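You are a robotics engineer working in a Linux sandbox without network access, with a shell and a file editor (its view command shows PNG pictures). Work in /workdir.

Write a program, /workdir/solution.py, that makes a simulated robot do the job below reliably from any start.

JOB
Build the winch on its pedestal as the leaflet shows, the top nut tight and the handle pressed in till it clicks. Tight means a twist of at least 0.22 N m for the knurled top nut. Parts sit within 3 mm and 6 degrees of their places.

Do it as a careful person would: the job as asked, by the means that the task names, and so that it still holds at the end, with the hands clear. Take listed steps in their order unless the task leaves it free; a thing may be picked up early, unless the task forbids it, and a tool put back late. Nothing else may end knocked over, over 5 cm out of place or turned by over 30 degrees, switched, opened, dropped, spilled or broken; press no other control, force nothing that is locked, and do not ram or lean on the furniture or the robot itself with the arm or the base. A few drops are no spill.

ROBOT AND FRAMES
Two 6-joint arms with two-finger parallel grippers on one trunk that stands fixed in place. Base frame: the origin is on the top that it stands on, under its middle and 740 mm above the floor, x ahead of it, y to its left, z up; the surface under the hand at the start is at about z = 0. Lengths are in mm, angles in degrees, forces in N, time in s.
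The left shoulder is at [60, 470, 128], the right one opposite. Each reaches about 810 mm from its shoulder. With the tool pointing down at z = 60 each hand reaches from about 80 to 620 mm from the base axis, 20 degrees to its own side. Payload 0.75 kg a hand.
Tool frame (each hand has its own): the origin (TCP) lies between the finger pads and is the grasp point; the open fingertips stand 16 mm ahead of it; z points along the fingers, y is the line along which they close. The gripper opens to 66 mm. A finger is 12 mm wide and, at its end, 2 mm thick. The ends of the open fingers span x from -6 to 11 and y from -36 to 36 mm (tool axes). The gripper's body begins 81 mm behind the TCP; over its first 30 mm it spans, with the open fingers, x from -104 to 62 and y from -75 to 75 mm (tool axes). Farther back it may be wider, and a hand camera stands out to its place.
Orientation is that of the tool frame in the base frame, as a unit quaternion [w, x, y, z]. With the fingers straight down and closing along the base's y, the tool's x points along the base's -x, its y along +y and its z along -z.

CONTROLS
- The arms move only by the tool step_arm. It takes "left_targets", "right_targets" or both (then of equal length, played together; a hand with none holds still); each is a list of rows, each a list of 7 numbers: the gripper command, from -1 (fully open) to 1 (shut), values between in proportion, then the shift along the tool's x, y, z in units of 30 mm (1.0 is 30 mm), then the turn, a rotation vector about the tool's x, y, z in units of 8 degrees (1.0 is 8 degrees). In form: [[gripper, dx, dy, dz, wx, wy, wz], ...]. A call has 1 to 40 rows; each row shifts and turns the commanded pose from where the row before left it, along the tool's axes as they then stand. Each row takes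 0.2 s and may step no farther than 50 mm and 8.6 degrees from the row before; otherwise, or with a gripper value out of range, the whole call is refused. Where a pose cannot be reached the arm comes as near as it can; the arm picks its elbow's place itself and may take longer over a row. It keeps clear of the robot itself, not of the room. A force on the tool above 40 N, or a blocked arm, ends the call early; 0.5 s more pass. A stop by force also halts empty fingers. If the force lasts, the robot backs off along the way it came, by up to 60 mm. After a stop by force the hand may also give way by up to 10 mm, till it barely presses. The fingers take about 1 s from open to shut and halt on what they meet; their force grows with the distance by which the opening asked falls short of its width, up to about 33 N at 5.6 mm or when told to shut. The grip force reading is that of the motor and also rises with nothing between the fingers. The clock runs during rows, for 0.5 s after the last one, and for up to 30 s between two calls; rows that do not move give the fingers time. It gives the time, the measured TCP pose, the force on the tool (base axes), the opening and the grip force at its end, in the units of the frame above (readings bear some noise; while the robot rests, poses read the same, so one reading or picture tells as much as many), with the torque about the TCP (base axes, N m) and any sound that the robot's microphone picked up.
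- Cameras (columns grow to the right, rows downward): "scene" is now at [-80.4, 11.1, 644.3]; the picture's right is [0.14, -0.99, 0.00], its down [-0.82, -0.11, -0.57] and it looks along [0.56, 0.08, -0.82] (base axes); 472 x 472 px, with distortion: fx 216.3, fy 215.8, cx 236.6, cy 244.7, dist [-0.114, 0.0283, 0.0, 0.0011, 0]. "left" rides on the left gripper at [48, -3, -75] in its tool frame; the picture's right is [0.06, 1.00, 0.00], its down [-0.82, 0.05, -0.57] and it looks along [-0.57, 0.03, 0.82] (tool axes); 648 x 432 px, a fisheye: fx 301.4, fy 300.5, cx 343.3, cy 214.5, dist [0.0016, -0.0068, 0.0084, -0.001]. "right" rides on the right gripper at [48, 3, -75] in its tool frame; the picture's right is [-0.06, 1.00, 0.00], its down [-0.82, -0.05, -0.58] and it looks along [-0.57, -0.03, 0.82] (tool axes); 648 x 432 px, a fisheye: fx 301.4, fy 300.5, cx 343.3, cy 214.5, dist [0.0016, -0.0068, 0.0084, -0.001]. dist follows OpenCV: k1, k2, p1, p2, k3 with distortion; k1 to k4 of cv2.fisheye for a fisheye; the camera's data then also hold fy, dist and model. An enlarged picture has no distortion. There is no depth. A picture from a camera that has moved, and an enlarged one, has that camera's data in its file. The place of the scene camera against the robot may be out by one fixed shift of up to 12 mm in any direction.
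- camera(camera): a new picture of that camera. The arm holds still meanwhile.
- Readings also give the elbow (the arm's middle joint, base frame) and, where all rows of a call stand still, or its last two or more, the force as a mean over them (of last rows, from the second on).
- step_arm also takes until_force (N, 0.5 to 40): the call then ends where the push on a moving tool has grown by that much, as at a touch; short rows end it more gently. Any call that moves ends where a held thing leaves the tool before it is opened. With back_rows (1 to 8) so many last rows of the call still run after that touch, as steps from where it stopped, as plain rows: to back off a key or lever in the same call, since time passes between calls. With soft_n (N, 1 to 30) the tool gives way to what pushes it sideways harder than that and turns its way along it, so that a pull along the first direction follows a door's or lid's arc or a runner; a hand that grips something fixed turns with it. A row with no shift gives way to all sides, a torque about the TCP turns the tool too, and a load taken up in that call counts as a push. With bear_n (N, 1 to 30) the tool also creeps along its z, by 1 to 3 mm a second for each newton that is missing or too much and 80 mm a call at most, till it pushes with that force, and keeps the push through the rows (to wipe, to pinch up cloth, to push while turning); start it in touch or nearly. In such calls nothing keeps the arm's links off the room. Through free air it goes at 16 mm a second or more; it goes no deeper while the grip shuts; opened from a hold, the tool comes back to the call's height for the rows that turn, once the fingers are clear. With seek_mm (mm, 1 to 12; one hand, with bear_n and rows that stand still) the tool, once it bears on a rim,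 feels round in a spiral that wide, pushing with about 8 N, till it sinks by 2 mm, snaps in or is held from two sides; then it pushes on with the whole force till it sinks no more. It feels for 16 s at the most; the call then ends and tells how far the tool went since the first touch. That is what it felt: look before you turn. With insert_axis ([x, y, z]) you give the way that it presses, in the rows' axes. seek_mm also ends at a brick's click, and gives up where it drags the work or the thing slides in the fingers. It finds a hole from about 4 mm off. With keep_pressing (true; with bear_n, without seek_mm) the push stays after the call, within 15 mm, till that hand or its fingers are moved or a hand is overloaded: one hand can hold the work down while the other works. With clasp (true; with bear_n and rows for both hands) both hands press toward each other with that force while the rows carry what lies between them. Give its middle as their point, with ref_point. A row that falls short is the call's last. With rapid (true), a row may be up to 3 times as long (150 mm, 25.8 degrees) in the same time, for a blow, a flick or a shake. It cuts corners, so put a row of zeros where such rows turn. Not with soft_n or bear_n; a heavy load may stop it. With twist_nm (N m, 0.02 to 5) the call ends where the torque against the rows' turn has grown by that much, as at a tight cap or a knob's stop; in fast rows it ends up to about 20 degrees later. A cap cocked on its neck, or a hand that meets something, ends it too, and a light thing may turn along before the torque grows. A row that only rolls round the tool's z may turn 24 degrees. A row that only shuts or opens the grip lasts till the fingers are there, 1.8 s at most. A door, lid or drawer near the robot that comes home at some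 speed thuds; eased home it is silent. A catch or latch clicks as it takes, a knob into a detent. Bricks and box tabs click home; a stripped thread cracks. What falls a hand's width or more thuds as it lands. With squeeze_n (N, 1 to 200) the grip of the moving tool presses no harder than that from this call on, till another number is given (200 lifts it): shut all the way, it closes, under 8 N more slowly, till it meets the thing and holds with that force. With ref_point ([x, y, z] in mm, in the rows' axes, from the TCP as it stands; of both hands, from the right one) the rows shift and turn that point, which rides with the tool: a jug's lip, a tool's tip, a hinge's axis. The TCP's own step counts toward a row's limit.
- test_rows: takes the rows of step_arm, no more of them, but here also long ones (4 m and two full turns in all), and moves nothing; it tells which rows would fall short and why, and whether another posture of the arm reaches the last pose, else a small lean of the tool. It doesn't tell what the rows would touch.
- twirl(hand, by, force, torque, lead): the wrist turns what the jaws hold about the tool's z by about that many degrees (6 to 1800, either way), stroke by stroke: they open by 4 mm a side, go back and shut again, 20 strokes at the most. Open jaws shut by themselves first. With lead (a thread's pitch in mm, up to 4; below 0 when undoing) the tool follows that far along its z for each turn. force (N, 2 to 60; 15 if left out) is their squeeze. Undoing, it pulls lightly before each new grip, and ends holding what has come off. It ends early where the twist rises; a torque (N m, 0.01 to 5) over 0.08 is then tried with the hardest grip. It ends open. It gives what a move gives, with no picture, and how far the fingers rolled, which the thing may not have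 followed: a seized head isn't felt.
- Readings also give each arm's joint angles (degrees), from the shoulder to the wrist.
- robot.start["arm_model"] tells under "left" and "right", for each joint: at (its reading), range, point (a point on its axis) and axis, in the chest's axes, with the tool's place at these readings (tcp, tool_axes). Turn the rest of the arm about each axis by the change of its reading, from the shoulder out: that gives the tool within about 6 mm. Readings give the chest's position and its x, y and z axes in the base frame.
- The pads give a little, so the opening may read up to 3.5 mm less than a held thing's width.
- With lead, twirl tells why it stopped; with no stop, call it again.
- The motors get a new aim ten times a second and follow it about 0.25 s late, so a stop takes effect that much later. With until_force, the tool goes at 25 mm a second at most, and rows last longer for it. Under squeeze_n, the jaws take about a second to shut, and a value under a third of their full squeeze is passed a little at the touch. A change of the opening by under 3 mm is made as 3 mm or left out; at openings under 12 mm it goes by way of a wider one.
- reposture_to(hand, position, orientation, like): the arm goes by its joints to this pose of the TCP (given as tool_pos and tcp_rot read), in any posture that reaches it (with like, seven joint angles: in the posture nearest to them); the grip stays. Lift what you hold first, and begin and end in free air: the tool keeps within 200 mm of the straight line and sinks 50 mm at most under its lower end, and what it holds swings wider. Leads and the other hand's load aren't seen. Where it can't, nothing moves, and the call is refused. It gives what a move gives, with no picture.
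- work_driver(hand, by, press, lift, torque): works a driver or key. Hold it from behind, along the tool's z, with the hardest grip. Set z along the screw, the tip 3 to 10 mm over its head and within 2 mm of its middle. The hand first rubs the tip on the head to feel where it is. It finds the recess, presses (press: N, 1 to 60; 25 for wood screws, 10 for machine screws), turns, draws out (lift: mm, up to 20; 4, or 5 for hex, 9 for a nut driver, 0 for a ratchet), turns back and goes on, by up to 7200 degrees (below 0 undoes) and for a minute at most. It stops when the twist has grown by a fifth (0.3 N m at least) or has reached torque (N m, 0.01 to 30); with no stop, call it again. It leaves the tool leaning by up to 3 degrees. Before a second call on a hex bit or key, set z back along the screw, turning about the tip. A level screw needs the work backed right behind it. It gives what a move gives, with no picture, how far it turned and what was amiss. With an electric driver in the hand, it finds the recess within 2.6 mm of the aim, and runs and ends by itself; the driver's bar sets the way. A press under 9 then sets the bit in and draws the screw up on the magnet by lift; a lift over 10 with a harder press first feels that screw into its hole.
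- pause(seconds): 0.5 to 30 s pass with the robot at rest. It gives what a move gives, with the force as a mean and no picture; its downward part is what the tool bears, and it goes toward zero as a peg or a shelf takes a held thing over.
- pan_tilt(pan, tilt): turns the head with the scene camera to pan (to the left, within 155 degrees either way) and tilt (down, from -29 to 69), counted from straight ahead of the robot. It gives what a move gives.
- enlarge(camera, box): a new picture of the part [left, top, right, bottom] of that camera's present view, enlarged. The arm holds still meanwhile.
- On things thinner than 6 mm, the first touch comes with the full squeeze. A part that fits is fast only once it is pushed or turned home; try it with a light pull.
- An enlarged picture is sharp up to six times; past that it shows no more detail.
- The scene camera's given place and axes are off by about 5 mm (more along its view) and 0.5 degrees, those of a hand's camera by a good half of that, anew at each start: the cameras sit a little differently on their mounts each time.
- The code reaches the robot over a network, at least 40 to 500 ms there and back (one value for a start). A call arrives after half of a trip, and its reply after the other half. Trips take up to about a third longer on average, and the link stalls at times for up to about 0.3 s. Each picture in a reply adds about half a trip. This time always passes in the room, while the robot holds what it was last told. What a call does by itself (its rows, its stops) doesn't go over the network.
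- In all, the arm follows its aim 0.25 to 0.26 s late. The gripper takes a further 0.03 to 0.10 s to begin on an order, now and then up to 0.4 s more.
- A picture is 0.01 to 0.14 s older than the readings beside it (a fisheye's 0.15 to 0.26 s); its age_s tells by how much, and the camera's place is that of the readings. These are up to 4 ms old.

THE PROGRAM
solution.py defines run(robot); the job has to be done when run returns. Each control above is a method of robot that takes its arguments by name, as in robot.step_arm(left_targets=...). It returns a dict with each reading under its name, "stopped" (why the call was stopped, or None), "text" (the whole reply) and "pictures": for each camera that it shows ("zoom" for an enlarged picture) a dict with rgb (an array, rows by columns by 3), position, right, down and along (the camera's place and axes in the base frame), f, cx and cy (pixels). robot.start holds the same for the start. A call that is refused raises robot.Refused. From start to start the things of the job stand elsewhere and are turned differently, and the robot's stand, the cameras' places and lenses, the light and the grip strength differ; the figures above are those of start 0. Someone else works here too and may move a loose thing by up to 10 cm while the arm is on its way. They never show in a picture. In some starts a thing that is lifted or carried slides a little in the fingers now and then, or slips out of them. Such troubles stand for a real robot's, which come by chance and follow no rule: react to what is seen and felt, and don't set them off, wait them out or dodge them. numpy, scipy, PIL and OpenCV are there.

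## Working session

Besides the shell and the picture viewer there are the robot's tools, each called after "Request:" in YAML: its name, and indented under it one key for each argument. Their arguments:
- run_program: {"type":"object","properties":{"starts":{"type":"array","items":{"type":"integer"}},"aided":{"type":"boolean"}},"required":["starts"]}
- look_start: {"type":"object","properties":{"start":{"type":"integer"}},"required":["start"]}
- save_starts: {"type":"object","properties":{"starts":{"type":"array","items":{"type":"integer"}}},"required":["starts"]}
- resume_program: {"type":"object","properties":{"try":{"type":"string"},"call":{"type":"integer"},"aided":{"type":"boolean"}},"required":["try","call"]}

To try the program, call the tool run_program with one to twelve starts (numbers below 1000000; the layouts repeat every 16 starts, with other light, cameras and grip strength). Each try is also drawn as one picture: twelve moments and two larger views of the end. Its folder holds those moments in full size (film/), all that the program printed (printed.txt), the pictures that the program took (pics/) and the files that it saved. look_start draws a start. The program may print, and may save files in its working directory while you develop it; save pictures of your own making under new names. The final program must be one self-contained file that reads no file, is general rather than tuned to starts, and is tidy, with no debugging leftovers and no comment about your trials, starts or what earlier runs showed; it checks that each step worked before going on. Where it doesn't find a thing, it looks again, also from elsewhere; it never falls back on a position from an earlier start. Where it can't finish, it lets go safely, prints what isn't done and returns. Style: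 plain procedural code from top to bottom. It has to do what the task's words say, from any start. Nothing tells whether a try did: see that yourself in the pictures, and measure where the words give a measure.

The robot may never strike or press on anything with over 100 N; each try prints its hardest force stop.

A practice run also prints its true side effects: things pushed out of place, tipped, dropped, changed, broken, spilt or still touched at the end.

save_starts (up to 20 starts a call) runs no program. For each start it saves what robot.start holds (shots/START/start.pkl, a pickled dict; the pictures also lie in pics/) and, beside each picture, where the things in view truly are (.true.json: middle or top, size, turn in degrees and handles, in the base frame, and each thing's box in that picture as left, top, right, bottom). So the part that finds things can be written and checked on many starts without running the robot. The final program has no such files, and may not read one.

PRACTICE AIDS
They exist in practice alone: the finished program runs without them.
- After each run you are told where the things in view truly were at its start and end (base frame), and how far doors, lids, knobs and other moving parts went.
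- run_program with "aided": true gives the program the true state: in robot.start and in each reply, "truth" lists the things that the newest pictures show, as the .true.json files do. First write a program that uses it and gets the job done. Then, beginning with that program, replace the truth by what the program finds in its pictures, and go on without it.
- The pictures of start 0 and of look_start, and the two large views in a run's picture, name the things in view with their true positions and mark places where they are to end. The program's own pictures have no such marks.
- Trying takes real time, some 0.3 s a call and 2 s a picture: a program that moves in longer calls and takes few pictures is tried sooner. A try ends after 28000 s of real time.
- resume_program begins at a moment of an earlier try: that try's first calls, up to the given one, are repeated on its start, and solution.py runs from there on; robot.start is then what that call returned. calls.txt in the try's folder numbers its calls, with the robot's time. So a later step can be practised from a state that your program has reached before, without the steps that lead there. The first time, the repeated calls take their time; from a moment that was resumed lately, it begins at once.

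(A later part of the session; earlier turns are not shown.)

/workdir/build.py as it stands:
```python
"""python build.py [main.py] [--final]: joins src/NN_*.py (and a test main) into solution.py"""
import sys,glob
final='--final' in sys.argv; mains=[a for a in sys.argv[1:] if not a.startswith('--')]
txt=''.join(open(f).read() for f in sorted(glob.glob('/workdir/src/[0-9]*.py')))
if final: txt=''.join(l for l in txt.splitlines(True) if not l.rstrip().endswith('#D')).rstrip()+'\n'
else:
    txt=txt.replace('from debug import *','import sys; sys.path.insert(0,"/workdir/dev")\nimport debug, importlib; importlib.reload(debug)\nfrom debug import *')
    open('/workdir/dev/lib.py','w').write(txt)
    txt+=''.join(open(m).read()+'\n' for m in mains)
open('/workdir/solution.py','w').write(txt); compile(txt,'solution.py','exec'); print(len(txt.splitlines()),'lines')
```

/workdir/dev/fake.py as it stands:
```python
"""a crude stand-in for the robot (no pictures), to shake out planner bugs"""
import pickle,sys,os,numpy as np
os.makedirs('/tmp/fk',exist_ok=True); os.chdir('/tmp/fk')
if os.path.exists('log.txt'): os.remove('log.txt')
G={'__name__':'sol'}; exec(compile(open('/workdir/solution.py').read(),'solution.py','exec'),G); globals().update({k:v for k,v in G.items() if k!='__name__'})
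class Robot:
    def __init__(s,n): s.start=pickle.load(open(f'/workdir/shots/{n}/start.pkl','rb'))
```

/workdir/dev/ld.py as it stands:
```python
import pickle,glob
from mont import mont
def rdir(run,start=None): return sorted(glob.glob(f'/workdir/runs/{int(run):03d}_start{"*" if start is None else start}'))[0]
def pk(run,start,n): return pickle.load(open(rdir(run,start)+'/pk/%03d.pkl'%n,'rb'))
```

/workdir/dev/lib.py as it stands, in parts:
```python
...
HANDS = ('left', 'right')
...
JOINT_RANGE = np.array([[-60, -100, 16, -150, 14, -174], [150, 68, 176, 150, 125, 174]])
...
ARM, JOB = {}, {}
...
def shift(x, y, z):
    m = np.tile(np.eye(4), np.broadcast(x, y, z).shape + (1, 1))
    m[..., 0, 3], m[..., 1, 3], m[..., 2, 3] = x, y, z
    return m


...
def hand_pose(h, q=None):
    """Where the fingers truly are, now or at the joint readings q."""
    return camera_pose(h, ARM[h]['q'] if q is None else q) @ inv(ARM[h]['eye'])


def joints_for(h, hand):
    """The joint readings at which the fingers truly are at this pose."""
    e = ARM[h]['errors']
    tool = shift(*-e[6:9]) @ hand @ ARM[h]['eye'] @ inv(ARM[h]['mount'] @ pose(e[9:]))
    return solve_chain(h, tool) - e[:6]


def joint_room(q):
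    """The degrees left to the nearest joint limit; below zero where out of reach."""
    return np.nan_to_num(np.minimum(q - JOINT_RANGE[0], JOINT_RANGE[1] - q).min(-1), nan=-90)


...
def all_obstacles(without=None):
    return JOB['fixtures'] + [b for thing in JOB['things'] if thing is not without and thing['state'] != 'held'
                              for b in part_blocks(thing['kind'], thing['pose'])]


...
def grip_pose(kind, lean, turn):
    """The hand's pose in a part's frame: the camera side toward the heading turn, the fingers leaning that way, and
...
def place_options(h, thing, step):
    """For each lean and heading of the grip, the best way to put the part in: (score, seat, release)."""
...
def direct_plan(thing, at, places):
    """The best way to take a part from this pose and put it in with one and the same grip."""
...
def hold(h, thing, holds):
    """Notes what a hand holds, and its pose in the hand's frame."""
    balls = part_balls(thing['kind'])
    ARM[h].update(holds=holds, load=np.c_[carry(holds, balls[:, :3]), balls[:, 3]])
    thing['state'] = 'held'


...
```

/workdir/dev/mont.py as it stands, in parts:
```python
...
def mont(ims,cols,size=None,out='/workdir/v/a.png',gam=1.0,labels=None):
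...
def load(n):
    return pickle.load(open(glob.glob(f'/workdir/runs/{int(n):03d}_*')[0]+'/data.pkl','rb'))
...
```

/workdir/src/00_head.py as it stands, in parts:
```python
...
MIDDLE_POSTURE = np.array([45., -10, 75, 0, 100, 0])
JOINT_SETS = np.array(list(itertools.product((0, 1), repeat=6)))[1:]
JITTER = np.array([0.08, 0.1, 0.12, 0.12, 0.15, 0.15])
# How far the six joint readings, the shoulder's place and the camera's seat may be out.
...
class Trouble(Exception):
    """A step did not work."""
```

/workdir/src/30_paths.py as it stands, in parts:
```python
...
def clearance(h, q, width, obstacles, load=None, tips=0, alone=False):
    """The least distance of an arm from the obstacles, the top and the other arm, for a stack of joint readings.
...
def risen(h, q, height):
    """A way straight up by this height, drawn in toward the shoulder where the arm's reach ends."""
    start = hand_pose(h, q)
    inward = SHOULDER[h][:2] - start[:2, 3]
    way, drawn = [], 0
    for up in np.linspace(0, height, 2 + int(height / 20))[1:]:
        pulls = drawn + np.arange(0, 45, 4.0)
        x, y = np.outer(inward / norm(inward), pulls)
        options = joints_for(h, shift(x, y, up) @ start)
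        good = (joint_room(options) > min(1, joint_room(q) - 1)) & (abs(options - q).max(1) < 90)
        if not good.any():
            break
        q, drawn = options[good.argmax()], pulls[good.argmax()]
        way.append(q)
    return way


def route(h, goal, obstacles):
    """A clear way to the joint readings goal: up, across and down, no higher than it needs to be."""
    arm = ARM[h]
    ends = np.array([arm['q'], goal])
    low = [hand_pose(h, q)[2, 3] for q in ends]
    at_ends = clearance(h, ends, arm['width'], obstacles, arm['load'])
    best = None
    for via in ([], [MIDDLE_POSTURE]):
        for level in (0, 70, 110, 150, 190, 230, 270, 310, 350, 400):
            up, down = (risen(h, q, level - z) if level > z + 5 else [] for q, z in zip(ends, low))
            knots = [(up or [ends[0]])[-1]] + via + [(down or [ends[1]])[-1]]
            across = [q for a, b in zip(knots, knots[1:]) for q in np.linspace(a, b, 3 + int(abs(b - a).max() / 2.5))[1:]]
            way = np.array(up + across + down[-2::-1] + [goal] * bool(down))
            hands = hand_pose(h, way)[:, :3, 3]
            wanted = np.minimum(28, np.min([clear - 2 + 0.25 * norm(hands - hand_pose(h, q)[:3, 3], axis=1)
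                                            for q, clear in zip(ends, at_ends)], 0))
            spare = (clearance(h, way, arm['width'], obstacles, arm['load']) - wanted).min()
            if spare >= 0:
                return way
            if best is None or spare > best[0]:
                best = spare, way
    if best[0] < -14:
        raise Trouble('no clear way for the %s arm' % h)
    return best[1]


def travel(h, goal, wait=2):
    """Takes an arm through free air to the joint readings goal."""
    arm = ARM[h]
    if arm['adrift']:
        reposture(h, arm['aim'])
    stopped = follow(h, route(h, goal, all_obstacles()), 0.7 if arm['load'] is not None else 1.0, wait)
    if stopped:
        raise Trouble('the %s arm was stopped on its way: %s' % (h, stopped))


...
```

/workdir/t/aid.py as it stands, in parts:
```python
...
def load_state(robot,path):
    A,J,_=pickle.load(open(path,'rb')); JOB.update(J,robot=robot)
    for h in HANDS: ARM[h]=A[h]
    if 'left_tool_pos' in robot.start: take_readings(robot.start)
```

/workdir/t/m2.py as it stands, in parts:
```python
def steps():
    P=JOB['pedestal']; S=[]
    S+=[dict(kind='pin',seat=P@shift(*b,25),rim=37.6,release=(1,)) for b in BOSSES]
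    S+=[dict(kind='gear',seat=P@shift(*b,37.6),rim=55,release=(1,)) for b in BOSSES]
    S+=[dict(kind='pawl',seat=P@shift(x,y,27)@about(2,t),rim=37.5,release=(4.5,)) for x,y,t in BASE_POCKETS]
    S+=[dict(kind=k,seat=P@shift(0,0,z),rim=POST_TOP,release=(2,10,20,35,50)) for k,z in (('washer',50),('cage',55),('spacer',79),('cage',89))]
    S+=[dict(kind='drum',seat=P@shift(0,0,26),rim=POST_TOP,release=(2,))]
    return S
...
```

```bash
cd /workdir && python build.py t/aid.py t/m2.py && cat > /tmp/r1.py <<'E'
exec(open('/workdir/dev/fake.py').read())
R=Robot(2); load_state(R,'/workdir/runs/013_start2/state0.pkl')
A,J,_=pickle.load(open('/workdir/runs/013_start2/state0.pkl','rb'))
for h in HANDS: ARM[h]=A[h]
step=steps()[0]; thing=[t for t in JOB['things'] if t['kind']=='pin' and t['pose'][1,3]<-300][0]
places={h:place_options(h,thing,step) for h in HANDS}
plan=direct_plan(thing,thing['pose'],places); h=plan['hand']
grip=grip_pose('pin',plan['lean'],0)
ARM[h]['q']=joints_for(h,shift(0,0,25)@plan['at']@grip); hold(h,thing,inv(grip)); ARM[h]['width']=6.2
goal=joints_for(h,shift(0,0,26.6)@plan['seat']@grip)
print(ARM[h]['q'],goal,clearance(h,np.array([ARM[h]['q'],goal]),6.2,all_obstacles(),ARM[h]['load']))
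for q in (ARM[h]['q'],goal):
    w=np.array(risen(h,q,300)); print(np.c_[w,hand_pose(h,w)[:,:3,3],clearance(h,w,6.2,all_obstacles(),ARM[h]['load'])])
E
python /tmp/r1.py
```

```text
1310 lines
[ 11.06  20.02 106.43  13.09  91.11  15.63] [ 74.65  45.16  56.23 -40.55  90.1  -75.07] [25.    9.77]
[[  11.06   18.    105.34   13.13   94.11   16.43  327.94 -369.06   77.23   43.75]
 [  11.06   16.15  104.03   13.21   97.15   17.25  327.94 -369.06   95.98   62.5 ]
 [  11.06   14.47  102.51   13.34  100.25   18.1   327.94 -369.06  114.73   81.25]
 [  11.06   12.97  100.77   13.52  103.37   18.97  327.94 -369.06  133.48  100.  ]
 [  11.06   11.65   98.81   13.76  106.54   19.88  327.94 -369.06  152.23  118.75]
 [  11.06   10.52   96.62   14.06  109.73   20.83  327.94 -369.06  170.98  137.5 ]
 [  11.06    9.58   94.21   14.43  112.95   21.83  327.94 -369.06  189.73  149.35]
 [  11.06    8.84   91.56   14.87  116.2    22.89  327.94 -369.06  208.48  149.35]
 [  11.06    8.3    88.66   15.4   119.49   24.02  327.94 -369.06  227.23  149.68]
 [  11.06    7.97   85.51   16.04  122.81   25.25  327.94 -369.06  245.98  152.08]]
[[  74.65   44.28   54.22  -40.59   92.35  -76.87  322.06  -10.41  103.83    9.77]
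 [  74.65   43.65   51.79  -40.72   94.74  -78.8   322.06  -10.41  122.58    9.77]
 [  74.65   43.28   48.87  -40.94   97.3   -80.88  322.06  -10.41  141.33    9.77]
 [  74.65   43.24   45.36  -41.29  100.05  -83.15  322.06  -10.41  160.08    9.77]
 [  74.65   43.64   41.05  -41.81  103.06  -85.71  322.06  -10.41  178.83   10.05]
 [  74.65   44.66   35.54  -42.58  106.48  -88.71  322.06  -10.41  197.58   12.  ]
 [  74.65   46.88   27.71  -43.84  110.7   -92.63  322.06  -10.41  216.33   13.45]
 [  74.76   48.72   20.39  -45.41  114.78  -96.58  320.08  -13.89  235.08   22.65]
 [  75.06   44.64   24.41  -45.44  115.02  -96.39  314.13  -24.31  253.83   37.42]
 [  75.28   44.84   20.16  -46.88  118.07  -99.41  310.17  -31.26  272.58   56.  ]
 [  75.61   42.19   21.27  -47.51  119.36 -100.41  304.22  -41.69  291.33   74.75]
 [  75.96   40.48   20.5   -48.6   121.3  -102.25  298.28  -52.11  310.08  276.28]
 [  76.45   36.27   24.35  -48.82  121.85 -102.2   290.36  -66.01  328.83  293.42]
 [  76.97   33.22   25.87  -49.61  123.23 -103.19  282.43  -79.91  347.58  305.18]
 [  77.68   28.79   29.65  -50.02  124.1  -103.28  272.52  -97.28  366.33  321.08]
 [  78.6    23.69   34.28  -50.4   125.01 -103.08  260.64 -118.13  385.08  337.7 ]]
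```

```bash
cd /workdir && python - <<'E'
s=open('src/30_paths.py').read()
a=s.index('def route('); b=s.index('def travel(')
s=s[:a]+'''def escape(h, q, obstacles):
    """A way from the joint readings q out into free air, each step toward the most room."""
    arm = ARM[h]
    way, clear = [q], clearance(h, q, arm['width'], obstacles, arm['load'])[0]
    while clear < FREE_AIR + 4 and len(way) < 20:
        options = joints_for(h, shift(*ESCAPE_STEPS.T) @ hand_pose(h, way[-1]))
        good = (joint_room(options) > min(1, joint_room(q) - 1)) & (abs(options - way[-1]).max(1) < 25)
        clears = np.where(good, clearance(h, options, arm['width'], obstacles, arm['load']), -99)
        best = (clears + 0.25 * ESCAPE_STEPS[:, 2]).argmax()
        if clears[best] < clear - 0.5:
            break
        way.append(options[best])
        clear = clears[best]
    return way


def through(knots):
    return [q for a, b in zip(knots, knots[1:]) for q in np.linspace(a, b, 3 + int(abs(b - a).max() / 2.5))[1:]]


def route(h, goal, obstacles):
    """A clear way to the joint readings goal: straight, or else out, up, across and down."""
    arm = ARM[h]

    def clear_of(way):
        return clearance(h, np.array(way), arm['width'], obstacles, arm['load'])
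    way = through([arm['q'], goal])
    hands = hand_pose(h, np.array(way))[:, :3, 3]
    wanted = [clear_of(q) - 2 + 0.25 * norm(hands - hand_pose(h, q)[:3, 3], axis=1) for q in (arm['q'], goal)]
    if (clear_of(way) > np.minimum(FREE_AIR, np.min(wanted, 0))).all():
        return way
    out, back = escape(h, arm['q'], obstacles), escape(h, goal, obstacles)
    wanted = min(FREE_AIR, clear_of([out[-1], back[-1]]).min() - 2)
    vias = np.random.default_rng(0).uniform((-10, -40, 40, -60, 60, -90), (90, 20, 110, 60, 115, 90), (12, 1, 6))
    best = None
    for via in [[], [MIDDLE_POSTURE], *vias]:
        for level in (0, 110, 150, 190, 230, 270, 310, 350, 400) if len(via) == 0 else (0, 190, 270, 350):
            up, down = ([q] + risen(h, q, level - hand_pose(h, q)[2, 3]) for q in (out[-1], back[-1]))
            way = up[1:] + through([up[-1], *via, down[-1]]) + down[-2::-1]
            clear = clear_of(way).min()
            if best is None or clear > best[0]:
                best = clear, out[1:] + way + back[-2::-1]
            if clear >= wanted:
                return best[1]
    if best[0] < min(12, wanted):
        raise Trouble('no clear way for the %s arm' % h)
    return best[1]


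'''+s[b:]
s=s.replace("for up in np.linspace(0, height, 2 + int(height / 20))[1:]:","for up in np.arange(20, height + 10, 20):")
open('src/30_paths.py','w').write(s)
s=open('src/00_head.py').read()
s=s.replace("JITTER =","""FREE_AIR = 28
ESCAPE_STEPS = np.array([12 * np.array(step) / norm(step) for step in itertools.product((-1, 0, 1), (-1, 0, 1), (0, 1))
                         if any(step)])
JITTER =""",1)
open('src/00_head.py','w').write(s)
E
python build.py t/aid.py t/m2.py && cat >> /tmp/r1.py <<'E'
import time; t=time.time()
w=np.array(route(h,goal,all_obstacles())); print(time.time()-t); print(np.c_[w,hand_pose(h,w)[:,:3,3],clearance(h,w,6.2,all_obstacles(),ARM[h]['load'])][::3])
E
python /tmp/r1.py | tail -25
```

```text
1336 lines
 [  75.84   41.68   19.28  -48.59  121.24 -102.34  300.26  -48.64  305.08  271.21]
 [  76.33   37.61   22.67  -48.96  122.01 -102.59  292.34  -62.54  325.08  288.09]
 [  76.84   34.83   23.44  -49.99  123.69 -104.01  284.41  -76.44  345.08  299.05]
 [  77.68   28.42   30.6   -49.74  123.72 -102.76  272.52  -97.28  365.08  322.38]
 [  78.77   22.21   36.76  -49.9   124.45 -102.05  258.65 -121.61  385.08  342.16]]
0.42853283882141113
[[  11.06   18.71  105.76   13.11   93.02   16.14  327.94 -369.06   70.48   37.  ]
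 [  17.03   14.29   98.72   14.8    92.51    9.85  355.3  -324.04  114.38   79.23]
 [  23.01    9.87   91.68   16.48   91.99    3.56  367.69 -275.81  169.27   65.27]
 [  28.98    5.44   84.64   18.16   91.47   -2.72  363.18 -228.94  233.2    99.24]
 [  34.95    1.02   77.61   19.85   90.96   -9.01  341.33 -188.48  303.76  172.5 ]
 [  40.93   -3.4    70.57   21.53   90.44  -15.3   303.35 -159.47  378.13  352.78]
 [  46.9    -7.82   63.53   23.21   89.93  -21.58  252.01 -146.36  453.26  392.53]
 [  52.87  -12.24   56.49   24.9    89.41  -27.87  191.46 -152.64  525.94  393.07]
 [  58.84  -16.66   49.46   26.58   88.89  -34.16  126.89 -180.34  593.    391.78]
 [  60.55   -9.55   48.29   19.59   89.96  -39.06  166.7  -138.85  551.4   392.96]
 [  62.26   -2.43   47.12   12.59   91.02  -43.96  201.38 -102.12  504.65  389.42]
 [  63.97    4.69   45.95    5.6    92.09  -48.86  231.03  -70.58  454.19  381.22]
 [  65.67   11.81   44.78   -1.39   93.15  -53.76  255.87  -44.39  401.41  368.48]
 [  67.38   18.93   43.6    -8.39   94.22  -58.66  276.2   -23.51  347.61  317.69]
 [  69.09   26.05   42.43  -15.38   95.28  -63.56  292.39   -7.68  293.9    93.51]
 [  70.8    33.16   41.26  -22.37   96.34  -68.46  304.82    3.53  241.23   51.27]
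 [  72.5    40.28   40.09  -29.36   97.41  -73.36  313.83   10.65  190.3    31.81]
 [  74.21   47.4    38.92  -36.36   98.47  -78.26  319.73   14.27  141.61   31.74]
 [  75.13   49.24   45.28  -40.69   95.75  -79.01  322.06    6.56  102.05   26.36]]
```

```bash
cd /workdir && python - <<'E'
s=open('src/30_paths.py').read()
a=s.index("    vias = np.random"); b=s.index("            up, down = ([q] + risen")
s=s[:a]+'''    offsets = np.random.default_rng(0).normal(size=(20, 6)) * np.linspace(3, 25, 20)[:, None]
    offsets[:, 1] -= np.linspace(15, 50, 20)
    vias = np.clip((out[-1] + back[-1]) / 2 + offsets, JOINT_RANGE[0] + 8, JOINT_RANGE[1] - 8)
    best = None
    for via in [[], *vias[:, None], [MIDDLE_POSTURE]]:
        for level in (0, 110, 150, 190, 230, 270, 310) if len(via) == 0 else (0, 250):
'''+s[b:]
open('src/30_paths.py','w').write(s)
E
python build.py t/aid.py t/m2.py && python /tmp/r1.py | tail -14
```

```text
1338 lines
 [  38.02   23.23   58.1    -9.77  121.61  -25.45  383.84 -252.65  242.92   90.83]
 [  41.87   25.42   54.3   -13.49  121.32  -32.74  385.97 -230.62  243.77   97.03]
 [  45.73   27.6    50.5   -17.2   121.04  -40.03  386.02 -207.74  245.11  102.11]
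 [  49.58   29.79   46.7   -20.91  120.75  -47.32  383.81 -184.25  246.92  111.56]
 [  53.43   31.98   42.89  -24.62  120.46  -54.61  379.22 -160.42  249.19  108.42]
 [  57.28   34.16   39.09  -28.34  120.18  -61.9   372.15 -136.54  251.89   86.69]
 [  61.13   36.35   35.29  -32.05  119.89  -69.19  362.56 -112.91  254.99   67.03]
 [  64.99   38.53   31.49  -35.76  119.61  -76.47  350.42  -89.85  258.44   51.44]
 [  68.84   40.72   27.69  -39.47  119.32  -83.76  335.77  -67.66  262.22   45.57]
 [  72.69   42.91   23.89  -43.19  119.03  -91.05  318.68  -46.67  266.27   49.06]
 [  76.54   45.09   20.09  -46.9   118.75  -98.34  299.24  -27.19  270.53   54.97]
 [  75.82   49.32   24.19  -44.12  112.25  -92.51  312.55   -2.55  210.53   20.97]
 [  75.35   53.67   27.54  -42.34  106.16  -87.48  322.06   15.04  150.53   34.63]
 [  75.13   49.24   45.28  -40.69   95.75  -79.01  322.06    6.56  102.05   26.36]]
```

Request:
run_program:
  starts: [2]
  aided: true

```text
start 2: the program crashed; ended at 436 s after 290 calls; force stops 0; side effects: none; picture: runs/014_start2/film.png
truly, at the start (base frame, mm): gear pin middle [319.0, -367.0, 15.0], turned 167.0 degrees; gear middle [540.0, -288.0, 6.0], turned -173.0 degrees; gear pin middle [545.0, 47.0, 15.0], turned -89.0 degrees; gear middle [507.0, -121.0, 6.0], turned -17.0 degrees; pawl middle [272.0, -248.0, 7.0], turned 91.0 degrees; pawl middle [344.0, -246.0, 7.0], turned 6.0 degrees; pawl middle [334.0, -152.0, 7.0], turned -161.0 degrees; pawl middle [250.0, -204.0, 7.0], turned -159.0 degrees; drum washer middle [445.0, -354.0, 15.0], turned -90.0 degrees; roller cage middle [441.0, 31.0, 12.0], turned -104.0 degrees; roller cage middle [139.0, -280.0, 12.0], turned -128.0 degrees; spacer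 middle [267.0, -442.0, 5.0], turned -159.0 degrees; drum middle [299.0, 147.0, 50.0], turned 152.0 degrees; deep jaw middle [610.0, 273.0, 17.0], turned 4.0 degrees; stripper ring middle [88.0, 103.0, 5.0], turned 174.0 degrees; flat jaw middle [146.0, 311.0, 8.0], turned 63.0 degrees
truly, at the end (base frame, mm): gear pin middle [329.0, -15.0, 40.0], turned -34.0 degrees; gear middle [329.0, -14.0, 43.0], turned 45.0 degrees; gear pin middle [330.0, -85.0, 40.0], turned -35.0 degrees; gear middle [331.0, -85.0, 43.0], turned 108.0 degrees; pawl middle [301.0, -72.0, 40.0], turned -39.0 degrees; pawl middle [334.0, -152.0, 7.0], turned -161.0 degrees; pawl middle [360.0, -28.0, 40.0], turned 141.0 degrees; drum washer middle [445.0, -354.0, 15.0], turned -90.0 degrees; roller cage middle [441.0, 31.0, 12.0], turned -104.0 degrees; roller cage middle [139.0, -280.0, 12.0], turned -128.0 degrees; spacer middle [267.0, -442.0, 5.0], turned -159.0 degrees; drum middle [299.0, 147.0, 50.0], turned 152.0 degrees; deep jaw middle [610.0, 273.0, 17.0], turned 4.0 degrees; stripper ring middle [88.0, 103.0, 5.0], turned 174.0 degrees; flat jaw middle [146.0, 311.0, 8.0], turned 63.0 degrees; feeder arm middle [134.0, -49.0, 5.0], turned 173.0 degrees
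Traceback (most recent call last):
  File "solution.py", line 1335, in run
    h,thing=fit_part(step); show_truth(robot,h,[step['kind']])
            ~~~~~~~~^^^^^^
  File "solution.py", line 1279, in fit_part
    take(plan['hand'], thing, plan)
    ~~~~^^^^^^^^^^^^^^^^^^^^^^^^^^^
  File "solution.py", line 1170, in take
    raise Trouble('the %s is not where it was' % kind)
<run_path>.Trouble: the washer is not where it was
```

```bash
cd /workdir && cut -c1-190 runs/014_start2/log.txt | head -230
```

```text
[  11    0 p3] fingers left [ 2.11  2.26 -1.89  0.08 -0.07 -0.04] 0.91
[  17    3 p6] fingers right [ 0.22  3.9  -0.71 -0.15  0.02 -0.07] 0.92
[  17    4 p6] PLAN pin [ 319. -367.    0.] {'score': np.float64(29.799739677693335), 'hand': 'right', 'lean': 40, 'turn': None, 'release': np.float64(1.0)} 167.0 -30.0
[  20    5 p7] measure pin [ 0.41  0.05  0.07 -0.    0.   -0.  ] 0.93 111
[  24    7 p8] measure pin [ 0.08 -0.05  0.05 -0.    0.   -0.  ] 0.9 112
[  29    8 p8] at grip 2 [-0.2  -0.09  0.45  0.07  0.07  0.22]
[  31    8 p8] gripped pin 6.2 33.3 [-0.3   0.08 -0.56  0.16  0.09  0.  ]
[  33    9 p8] lifted 6.2
[  45   15 p9] measure pin [-0.18 -0.05 -0.44 -0.3  -0.19  0.  ] 0.41 41
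[  49   17 p9] over 3 [-0.01 -0.22 -0.02 -0.08 -0.26  0.18]
[  51   18 p10]   press [-0.41 -0.88  5.88  0.06 -0.19 -0.15] [-0.34 -0.51 -4.35] [1.4, 1.6, 1.0]
[  52   18 p10]   press [-0.19 -0.44  3.98 -0.06 -0.05 -0.09] [ 0.11 -0.42 -4.01] [-1.7, -4.0, 2.8]
[  53   18 p10]   press [-0.04 -0.53  3.89 -0.19 -0.13 -0.12] [-0.36 -0.25 -6.11] [-3.2, -4.3, 5.8]
[  54   19 p10]   press [ 0.06 -0.53  3.89 -0.19 -0.13 -0.12] [-0.07  0.37 -5.5 ] [-2.0, -2.0, 3.1]
[  55   19 p10]   press [ 0.16 -0.53  3.79 -0.19 -0.13 -0.12] [ 0.04  0.61 -5.46] [-1.9, -2.9, 4.3]
[  56   20 p10]   press [ 0.16 -0.63  3.79 -0.19 -0.13 -0.12] [ 0.14  0.88 -5.22] [-1.6, -1.6, 4.3]
[  65   23 p10] over 7 [ 0.17 -0.   -0.02 -0.22 -0.11  0.01]
[  67   24 p11]   press [-0.32 -0.15  6.77 -0.09 -0.04 -0.32] [ 0.02 -0.17 -5.24] [0.1, -1.1, -0.3]
[  68   24 p11]   press [-0.15  0.65  6.45  0.22 -0.12 -0.22] [-0.32 -1.15 -8.37] [-1.1, -0.4, 0.6]
[  69   25 p11]   press [ 0.29  1.1   4.58 -0.01 -0.28 -0.03] [-1.07 -1.48 -4.26] [-1.6, -2.2, 5.3]
[  70   25 p11]   press [ 0.27  1.08  4.53 -0.49 -0.42 -0.17] [-0.1  -1.56 -5.17] [-3.3, -3.5, 6.4]
[  71   26 p11]   press [ 0.41  1.04  4.47 -0.54 -1.    0.24] [-0.23 -2.24 -8.08] [-1.1, 3.0, 7.1]
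[  72   26 p11]   press [ 0.28  0.84  4.54 -0.35 -0.72 -0.11] [-0.72 -2.34 -5.52] [0.6, -0.1, 2.7]
[  74   27 p11] over 1 [ 0.42 -0.03  0.64  0.06  0.08 -0.26]
[  75   28 p12]   press [-0.71 -0.2   5.73  0.04  0.46  0.03] [ 0.   -0.44 -4.33] [0.8, 2.5, -0.6]
[  76   29 p12]   press [0.14 1.41 4.7  0.37 0.42 0.17] [ 0.17 -2.19 -5.22] [-2.1, -0.6, 4.0]
[  77   29 p12]   press [0.61 1.25 4.62 0.3  0.17 0.16] [-0.94 -2.29 -5.42] [-0.6, -1.7, 3.4]
[  78   29 p12]   press [ 0.65  0.85  4.55  0.18 -0.17  0.26] [-0.07 -1.98 -4.2 ] [-0.6, 3.3, 8.0]
[  79   30 p12]   press [ 0.72  0.91  4.56  0.11 -0.27  0.38] [-0.61 -1.53 -5.71] [-1.1, -2.0, 6.6]
[  80   30 p12]   press [ 0.82  0.91  4.56  0.11 -0.27  0.38] [-0.89 -1.03 -5.5 ] [-0.5, -1.6, 5.7]
[  91   34 p12] over 9 [ 0.16 -0.52 -0.13 -0.24  0.11 -0.15]
[  93   35 p13]   press [ 0.27  0.25  5.16 -0.12  0.13 -0.09] [-0.47 -0.72 -4.41] [-0.2, 0.6, 0.7]
[  94   36 p13]   press [ 0.4  -0.02  4.55 -0.63 -0.65  0.04] [-0.52 -0.75 -4.71] [-2.5, -3.5, 9.3]
[  95   36 p13]   press [ 0.49  0.03  4.55 -0.51 -0.79 -0.02] [-0.98  0.06 -4.67] [-0.9, -0.8, 10.3]
[  96   36 p13]   press [ 0.68  0.2   4.56 -0.3  -1.   -0.42] [-1.6  -0.95 -6.01] [-1.9, -1.2, 8.4]
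[  97   37 p13]   press [ 0.71  0.19  4.56 -0.32 -1.04 -0.44] [-1.56 -0.68 -5.17] [-1.1, -1.6, 8.7]
[  98   37 p13]   press [ 0.71  0.19  4.56 -0.32 -1.04 -0.44] [-1.57 -0.65 -5.26] [-1.4, -1.0, 8.3]
[ 106   40 p13] over 6 [-0.02 -0.42  1.25  0.12 -0.09 -0.24]
[ 107   41 p14]   press [ 1.18  1.39  8.92  0.58 -0.31  0.05] [-0.85 -1.37 -5.46] [-0.2, 0.3, 0.3]
[ 108   42 p14]   press [ 0.81  0.49  8.74  0.27 -0.24 -0.05] [-1.6  -1.88 -2.05] [-0.1, 1.7, 1.0]
[ 109   42 p14]   press [-0.62 -0.24  4.66 -0.06  0.22 -0.21] [-0.81 -0.99 -0.99] [-1.0, -3.8, 1.1]
[ 110   43 p14]   press [ 0.51  0.48  4.55  0.09 -0.04  0.22] [-1.3  -1.96 -6.78] [0.1, 2.3, 4.1]
[ 111   43 p14]   press [ 0.94  1.    4.55  0.33 -0.26  0.07] [-1.13 -1.6  -5.46] [-1.3, -2.5, 4.1]
[ 112   43 p14]   press [ 1.02  0.94  4.55  0.23 -0.23  0.04] [-1.45 -1.75 -6.1 ] [-1.6, -0.7, 5.8]
[ 121   46 p14] over 6 [-0.09 -0.34 -0.93 -0.07  0.06 -0.34]
[ 122   48 p15]   press [-0.49 -0.83  4.67 -0.07  0.21 -0.23] [-0.   -0.23 -4.56] [-0.3, 0.9, 0.7]
[ 123   48 p15]   press [ 0.03 -2.03 -2.18 -0.64  0.46 -0.23] [-0.71  2.62  0.32] [0.5, -2.5, 1.1]
[ 125   48 p15] slid 0.51
[ 128   50 p15] TRUTH gear pin [ 0. 35. 40.] -33.0 0 [25.0, 55.0]
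[ 128   51 p16] PLAN pin [545.  47.   0.] {'score': np.float64(24.615927173105415), 'hand': 'right', 'lean': 40, 'turn': None, 'release': np.float64(1.0)} 31.0 90.0
[ 133   53 p17] measure pin [-0.65  0.1   0.03  0.    0.   -0.  ] 0.95 112
[ 137   54 p18] measure pin [ 0.32 -0.05 -0.15  0.    0.    0.  ] 0.89 112
[ 142   56 p18] at grip 2 [ 0.08 -0.36 -0.36 -0.22  0.21  0.35]
[ 144   56 p18] gripped pin 6.8 33.5 [-0.83 -0.14 -1.08 -0.27 -0.02  0.  ]
[ 146   57 p18] lifted 6.8
[ 163   63 p19] measure pin [-0.04 -0.33  0.13 -0.03  0.22  0.  ] 0.86 49
[ 169   66 p19] over 4 [-0.26 -0.31 -0.23 -0.45  0.13  0.08]
[ 170   67 p20]   press [ 1.3   1.12  6.06 -0.01 -0.22  0.3 ] [-2.42 -1.13 -2.92] [0.6, -0.7, 1.1]
[ 171   67 p20]   press [-0.16 -0.21  2.37 -0.46  0.15  0.42] [-0.67  0.27 -0.3 ] [1.2, -0.7, 1.2]
[ 172   67 p20]   press [ 0.02 -0.53  2.07 -0.49  0.39  0.25] [-1.36  1.2  -1.88] [-0.3, -0.1, 3.6]
[ 173   68 p20]   press [ 0.64 -0.01 -1.08 -0.31  0.39  0.68] [-2.44  1.71 -1.  ] [-0.5, -3.9, 2.1]
[ 176   69 p20]   press [ 0.15 -0.26 -1.05 -0.22  0.52 -0.43] [0.92 1.1  1.73] [0.5, 0.3, 0.8]
[ 176   69 p20] slid -1.05
[ 179   70 p20] TRUTH gear pin [  0. -35.  40.] -31.0 0 [25.0, 55.0]
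[ 179   71 p21] PLAN gear [ 540. -288.    0.] {'score': np.float64(16.600322239047685), 'hand': 'right', 'lean': -40, 'turn': None, 'release': np.float64(1.0)} -83.0 135.0
[ 192   75 p22] measure gear [ 0.11  0.11 -0.04  0.    0.    0.  ] 0.82 136
[ 198   77 p23] measure gear [-0.79  0.34  0.1   0.    0.    0.02] 0.86 136
[ 209   80 p23] at grip 7 [ 0.06  0.69  0.35  0.33  0.35 -0.2 ]
[ 210   80 p23] gripped gear 30.6 32.7 [ 1.03  0.05 -0.44  0.23 -0.44 -0.  ]
[ 212   81 p23] lifted 30.6
[ 226   88 p24] measure gear [ 0.06 -0.08 -0.05  0.16  0.11  0.3 ] 0.86 115
[ 235   92 p24] over 7 [-0.27  0.08  0.12  0.32 -0.15 -0.25]
[ 237   93 p25]   press [ 0.95 -0.46  3.83 -0.46 -0.34 -0.1 ] [-0.33 -0.5  -1.12] [-0.3, -3.2, -0.4]
[ 238   94 p25]   press [ 0.21  0.28  1.43 -0.12 -0.08 -0.05] [-0.6  -1.17 -5.39] [0.3, 4.2, -0.2]
[ 239   95 p25]   press [-0.35 -0.37 -1.36 -0.42  0.04 -0.17] [-0.27 -0.48 -1.88] [-1.9, -6.7, 0.2]
[ 241   96 p25]   press [ 0.11 -0.17  0.74 -0.01  0.18 -0.07] [-0.08 -0.66 -3.58] [-0.1, -1.3, -0.3]
[ 241   96 p25] slid 0.74
[ 244   98 p25] TRUTH gear [-1. 36. 43.] 45.0 0 [37.0, 49.0]
[ 244   99 p26] PLAN gear [ 507. -121.    0.] {'score': np.float64(28.595489483663023), 'hand': 'right', 'lean': 35, 'turn': None, 'release': np.float64(1.0)} -27.0 105.0
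[ 255  103 p27] measure gear [ 0.34 -0.5  -0.05  0.    0.   -0.08] 0.73 136
[ 258  104 p28] measure gear [ 0.23 -0.25 -0.09 -0.    0.    0.07] 0.66 136
[ 266  106 p28] at grip 3 [-0.32 -0.55  0.33 -0.5  -0.06 -0.43]
[ 267  107 p28] gripped gear 30.2 33.2 [-0.64  0.15 -0.9   0.74  0.52  0.  ]
[ 269  108 p28] lifted 30.2
[ 282  115 p29] measure gear [ 0.07 -0.45  0.27 -0.03 -0.06 10.91] 0.68 120
[ 289  118 p29] over 4 [ 0.2  -0.17 -0.14 -0.42 -0.16 -0.27]
[ 291  119 p30]   press [ 0.22  0.13  4.66 -0.42 -0.27  0.03] [-0.09 -0.09 -0.78] [0.4, -0.6, 0.3]
[ 292  119 p30]   press [ 0.42 -0.57  1.3  -0.68 -0.18 -0.04] [0.44 0.93 0.69] [0.0, 0.0, 0.0]
[ 293  120 p30]   press [ 0.06 -0.16  0.8  -0.69 -0.03  0.01] [-0.57  0.48 -1.1 ] [0.7, -0.6, 0.1]
[ 294  120 p30]   press [-0.92  0.39  0.53 -0.6   0.18  0.17] [0.41 0.5  1.61] [0.2, -0.1, 0.5]
[ 296  122 p30]   press [-0.01  0.48  2.24  0.22 -0.12  0.01] [ 0.18 -0.69 -0.35] [0.1, 0.6, -0.4]
[ 297  122 p30]   press [-0.07 -1.21 -0.98 -0.36 -0.1   0.1 ] [ 0.1  -0.23  0.04] [0.4, 0.2, -0.3]
[ 297  122 p30] slid -0.98
[ 301  124 p30] TRUTH gear [-1. 36. 43.] 45.0 0 [37.0, 49.0]
[ 301  124 p30] TRUTH gear [ -1. -35.  43.] 105.0 0 [37.0, 49.0]
[ 301  124 p31] PLAN pawl [ 250. -204.    0.] {'score': np.float64(20.45006650836961), 'hand': 'left', 'lean': -40, 'turn': -90, 'release': np.float64(4.5)} -159.0 141.0
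[ 313  128 p32] measure pawl [-1.13  1.48 -0.04  0.    0.   -0.4 ] 0.72 82
[ 321  131 p33] measure pawl [-1.92  0.93 -0.19  0.    0.   -0.37] 0.72 82
[ 332  134 p33] at grip 7 [-0.35 -0.37 -0.75  0.19 -0.07 -0.03]
[ 334  135 p33] gripped pawl 15.9 33.5 [ 0.01 -0.2   0.84  0.09 -0.05  0.06]
[ 336  135 p33] lifted 15.9
[ 343  139 p34] measure pawl [ 0.18  0.47 -0.41  0.19 -0.1  -0.02] 0.75 52
[ 346  140 p34] over 1 [ 0.13  0.16  0.76 -0.36  0.43  0.15]
[ 347  141 p35]   press [-1.29  0.35  5.97 -0.72  0.34  0.53] [-0.24  0.06 -5.97] [2.9, -2.1, 4.6]
[ 348  142 p35]   press [-0.73 -0.86  5.9  -1.43 -0.16  0.42] [  0.51   1.41 -11.9 ] [2.4, -0.1, 9.8]
[ 349  142 p35]   press [-0.66 -1.16  5.91 -1.42 -0.11  0.57] [ 0.66  1.49 -5.24] [1.7, 0.1, 8.8]
[ 350  142 p35]   press [-0.54 -1.45  5.92 -1.61 -0.2   0.63] [  0.64   2.64 -11.88] [1.5, -1.4, 7.8]
[ 351  143 p35]   press [-0.44 -1.45  5.92 -1.61 -0.2   0.63] [ 0.76  2.01 -5.3 ] [1.4, 0.0, 6.9]
[ 352  143 p35]   press [-0.64 -1.65  5.92 -1.61 -0.2   0.63] [ 0.91  2.34 -5.4 ] [1.4, -0.8, 6.9]
[ 357  145 p35] over 4 [ 0.02 -0.3   0.01 -0.28  0.06  0.28]
[ 359  147 p36]   press [ 1.91  0.55  5.38  0.09 -0.4   0.37] [-2.5  -0.11 -2.22] [0.7, 1.2, 3.2]
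[ 360  147 p36]   press [ 1.55  1.39  4.51 -0.14 -0.15  0.02] [-3.12 -2.06 -2.86] [0.7, 2.8, 3.9]
[ 361  148 p36]   press [ 1.28  2.34  1.2  -0.08  0.72  0.15] [-3.79 -2.3  -2.44] [-1.6, 6.2, 3.2]
[ 362  148 p36]   press [1.57 2.09 1.05 0.06 0.39 0.15] [-3.3  -3.38 -1.56] [0.1, 3.4, 3.8]
[ 363  149 p36]   press [ 1.69  1.77  0.9  -0.21  0.66  0.08] [-4.31 -2.93 -2.47] [-2.1, 4.5, 3.4]
[ 364  149 p36]   press [ 1.59  1.8   0.91 -0.15  0.69  0.27] [-3.37 -3.14 -5.02] [-0.7, 4.2, 5.6]
[ 367  151 p36] TRUTH pawl [   4. -102.    7.] -161.0 0 [0.0, 14.0]
[ 367  151 p36] TRUTH pawl [30. 22. 40.] 141.0 0 [33.0, 47.0]
[ 367  152 p37] PLAN pawl [ 344. -246.    0.] {'score': np.float64(20.917607892575454), 'hand': 'right', 'lean': 30, 'turn': 90, 'release': np.float64(4.5)} 6.0 -39.0
[ 377  155 p38] measure pawl [ 0.94  0.05  0.08  0.    0.   -0.03] 0.78 82
[ 380  156 p39] measure pawl [-0.1   0.14  0.01 -0.    0.   -0.01] 0.95 82
[ 387  158 p39] at grip 4 [-0.33  0.17  0.11  0.36  0.07 -0.18]
[ 389  158 p39] gripped pawl 15.9 33.3 [ 0.   -0.71 -0.24 -0.62 -0.01  0.44]
[ 390  159 p39] lifted 15.9
[ 406  166 p40] measure pawl [-0.37 -0.46 -0.22 -0.04  0.05 -0.24] 0.88 56
[ 410  168 p40] over 3 [-0.13 -0.37 -0.19 -0.36  0.48  0.51]
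[ 412  169 p41]   press [ 1.28 -1.42 -0.17 -0.89  0.4   0.06] [-0.8   2.38  3.31] [-1.6, -1.2, 1.5]
[ 415  171 p41] TRUTH pawl [-29. -22.  40.] -39.0 0 [33.0, 47.0]
[ 415  171 p41] TRUTH pawl [   4. -102.    7.] -161.0 0 [0.0, 14.0]
[ 415  171 p41] TRUTH pawl [30. 22. 40.] 141.0 0 [33.0, 47.0]
[ 415  173 p42] PLAN washer [ 445. -354.   12.] {'score': np.float64(24.195176442342095), 'hand': 'right', 'lean': -40, 'turn': None, 'release': np.float64(10.0)} 90.0 -45.0
[ 429  177 p43] measure washer [ 0.9  -0.25 -0.07  0.   -0.    0.  ] 0.53 100
[ 435  179 p44] measure washer [-0.2  -0.2  -0.11  0.   -0.    0.  ] 0.42 98
```

View /workdir/runs/014_start2/film.png

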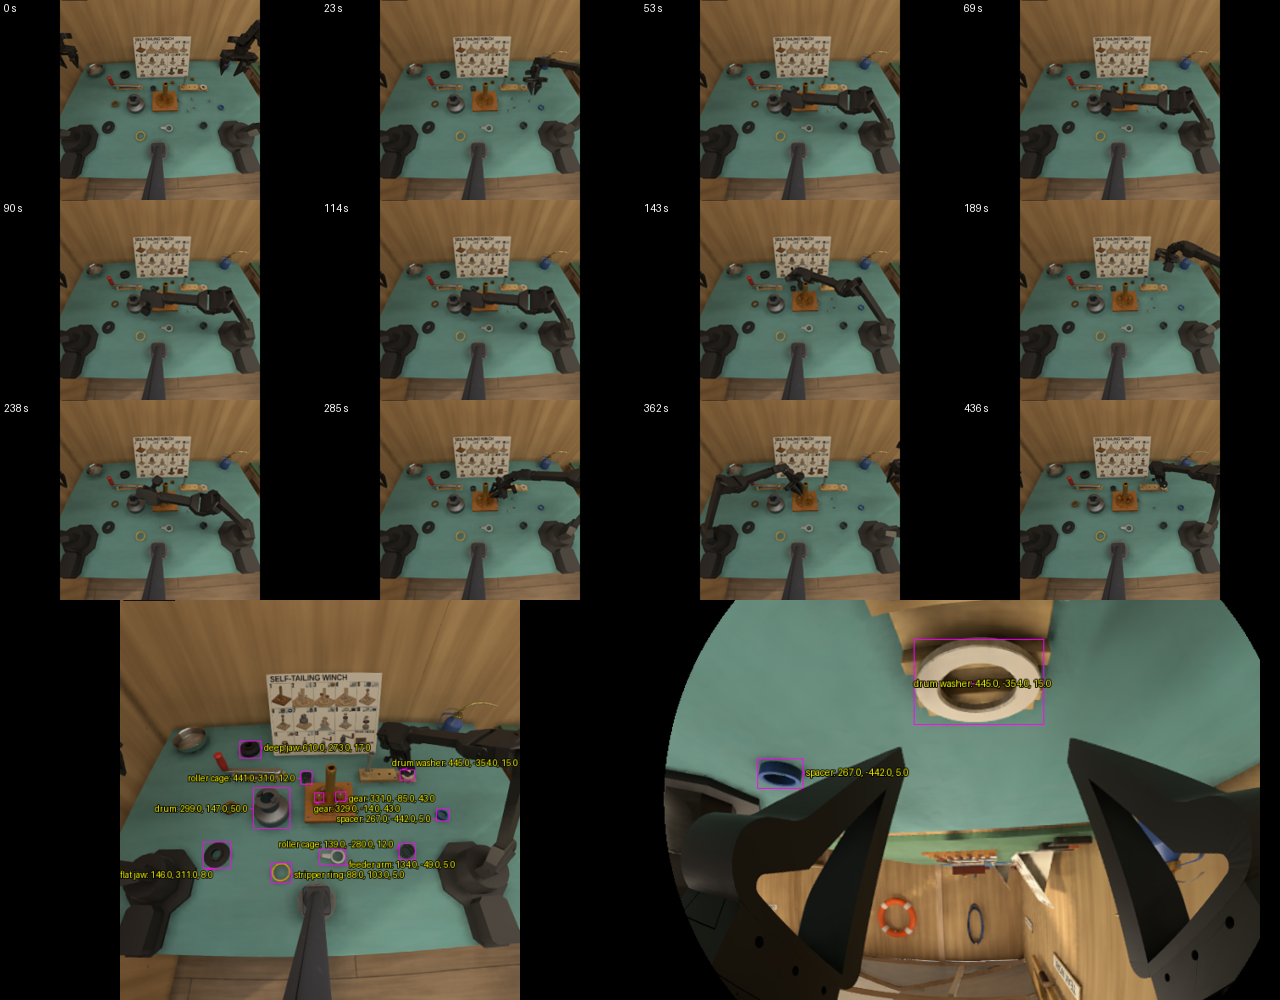

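```bash
cd /workdir && cat > dev/fm.py <<'E'
"""python dev/fm.py RUN START n n n ... : montage of fit pictures (or raw where there is no fit)"""
import sys,os,cv2,numpy as np,pickle; sys.path.insert(0,'/workdir/dev')
from ld import *
a=[x for x in sys.argv[1:] if not x.startswith('-')]; d=rdir(a[0],int(a[1])); ns=[]
for x in a[2:]: ns+=list(range(int(x.split(':')[0]),int(x.split(':')[1])+1)) if ':' in x else [int(x)]
ims=[]
for n in ns:
    f=d+'/fit/%03d.jpg'%n
    if os.path.exists(f) and '-raw' not in sys.argv: ims.append(cv2.imread(f)[:,:,::-1])
    else:
        im=(255*(pickle.load(open(d+'/pk/%03d.pkl'%n,'rb'))['rgb']/255.)**.7).astype(np.uint8); cv2.putText(im,str(n),(3,16),0,0.6,(255,255,0),1,cv2.LINE_AA); ims.append(im)
cols=1 if len(ims)==1 else 2 if len(ims)<=4 else 3 if len(ims)<=9 else 4 if len(ims)<=16 else 5 if len(ims)<=25 else 6
mont(ims,cols,min(648,1400//cols))
E
python dev/fm.py 14 2 9 10 19 20 24 25 34 35 43
```

```text
(no output)
```

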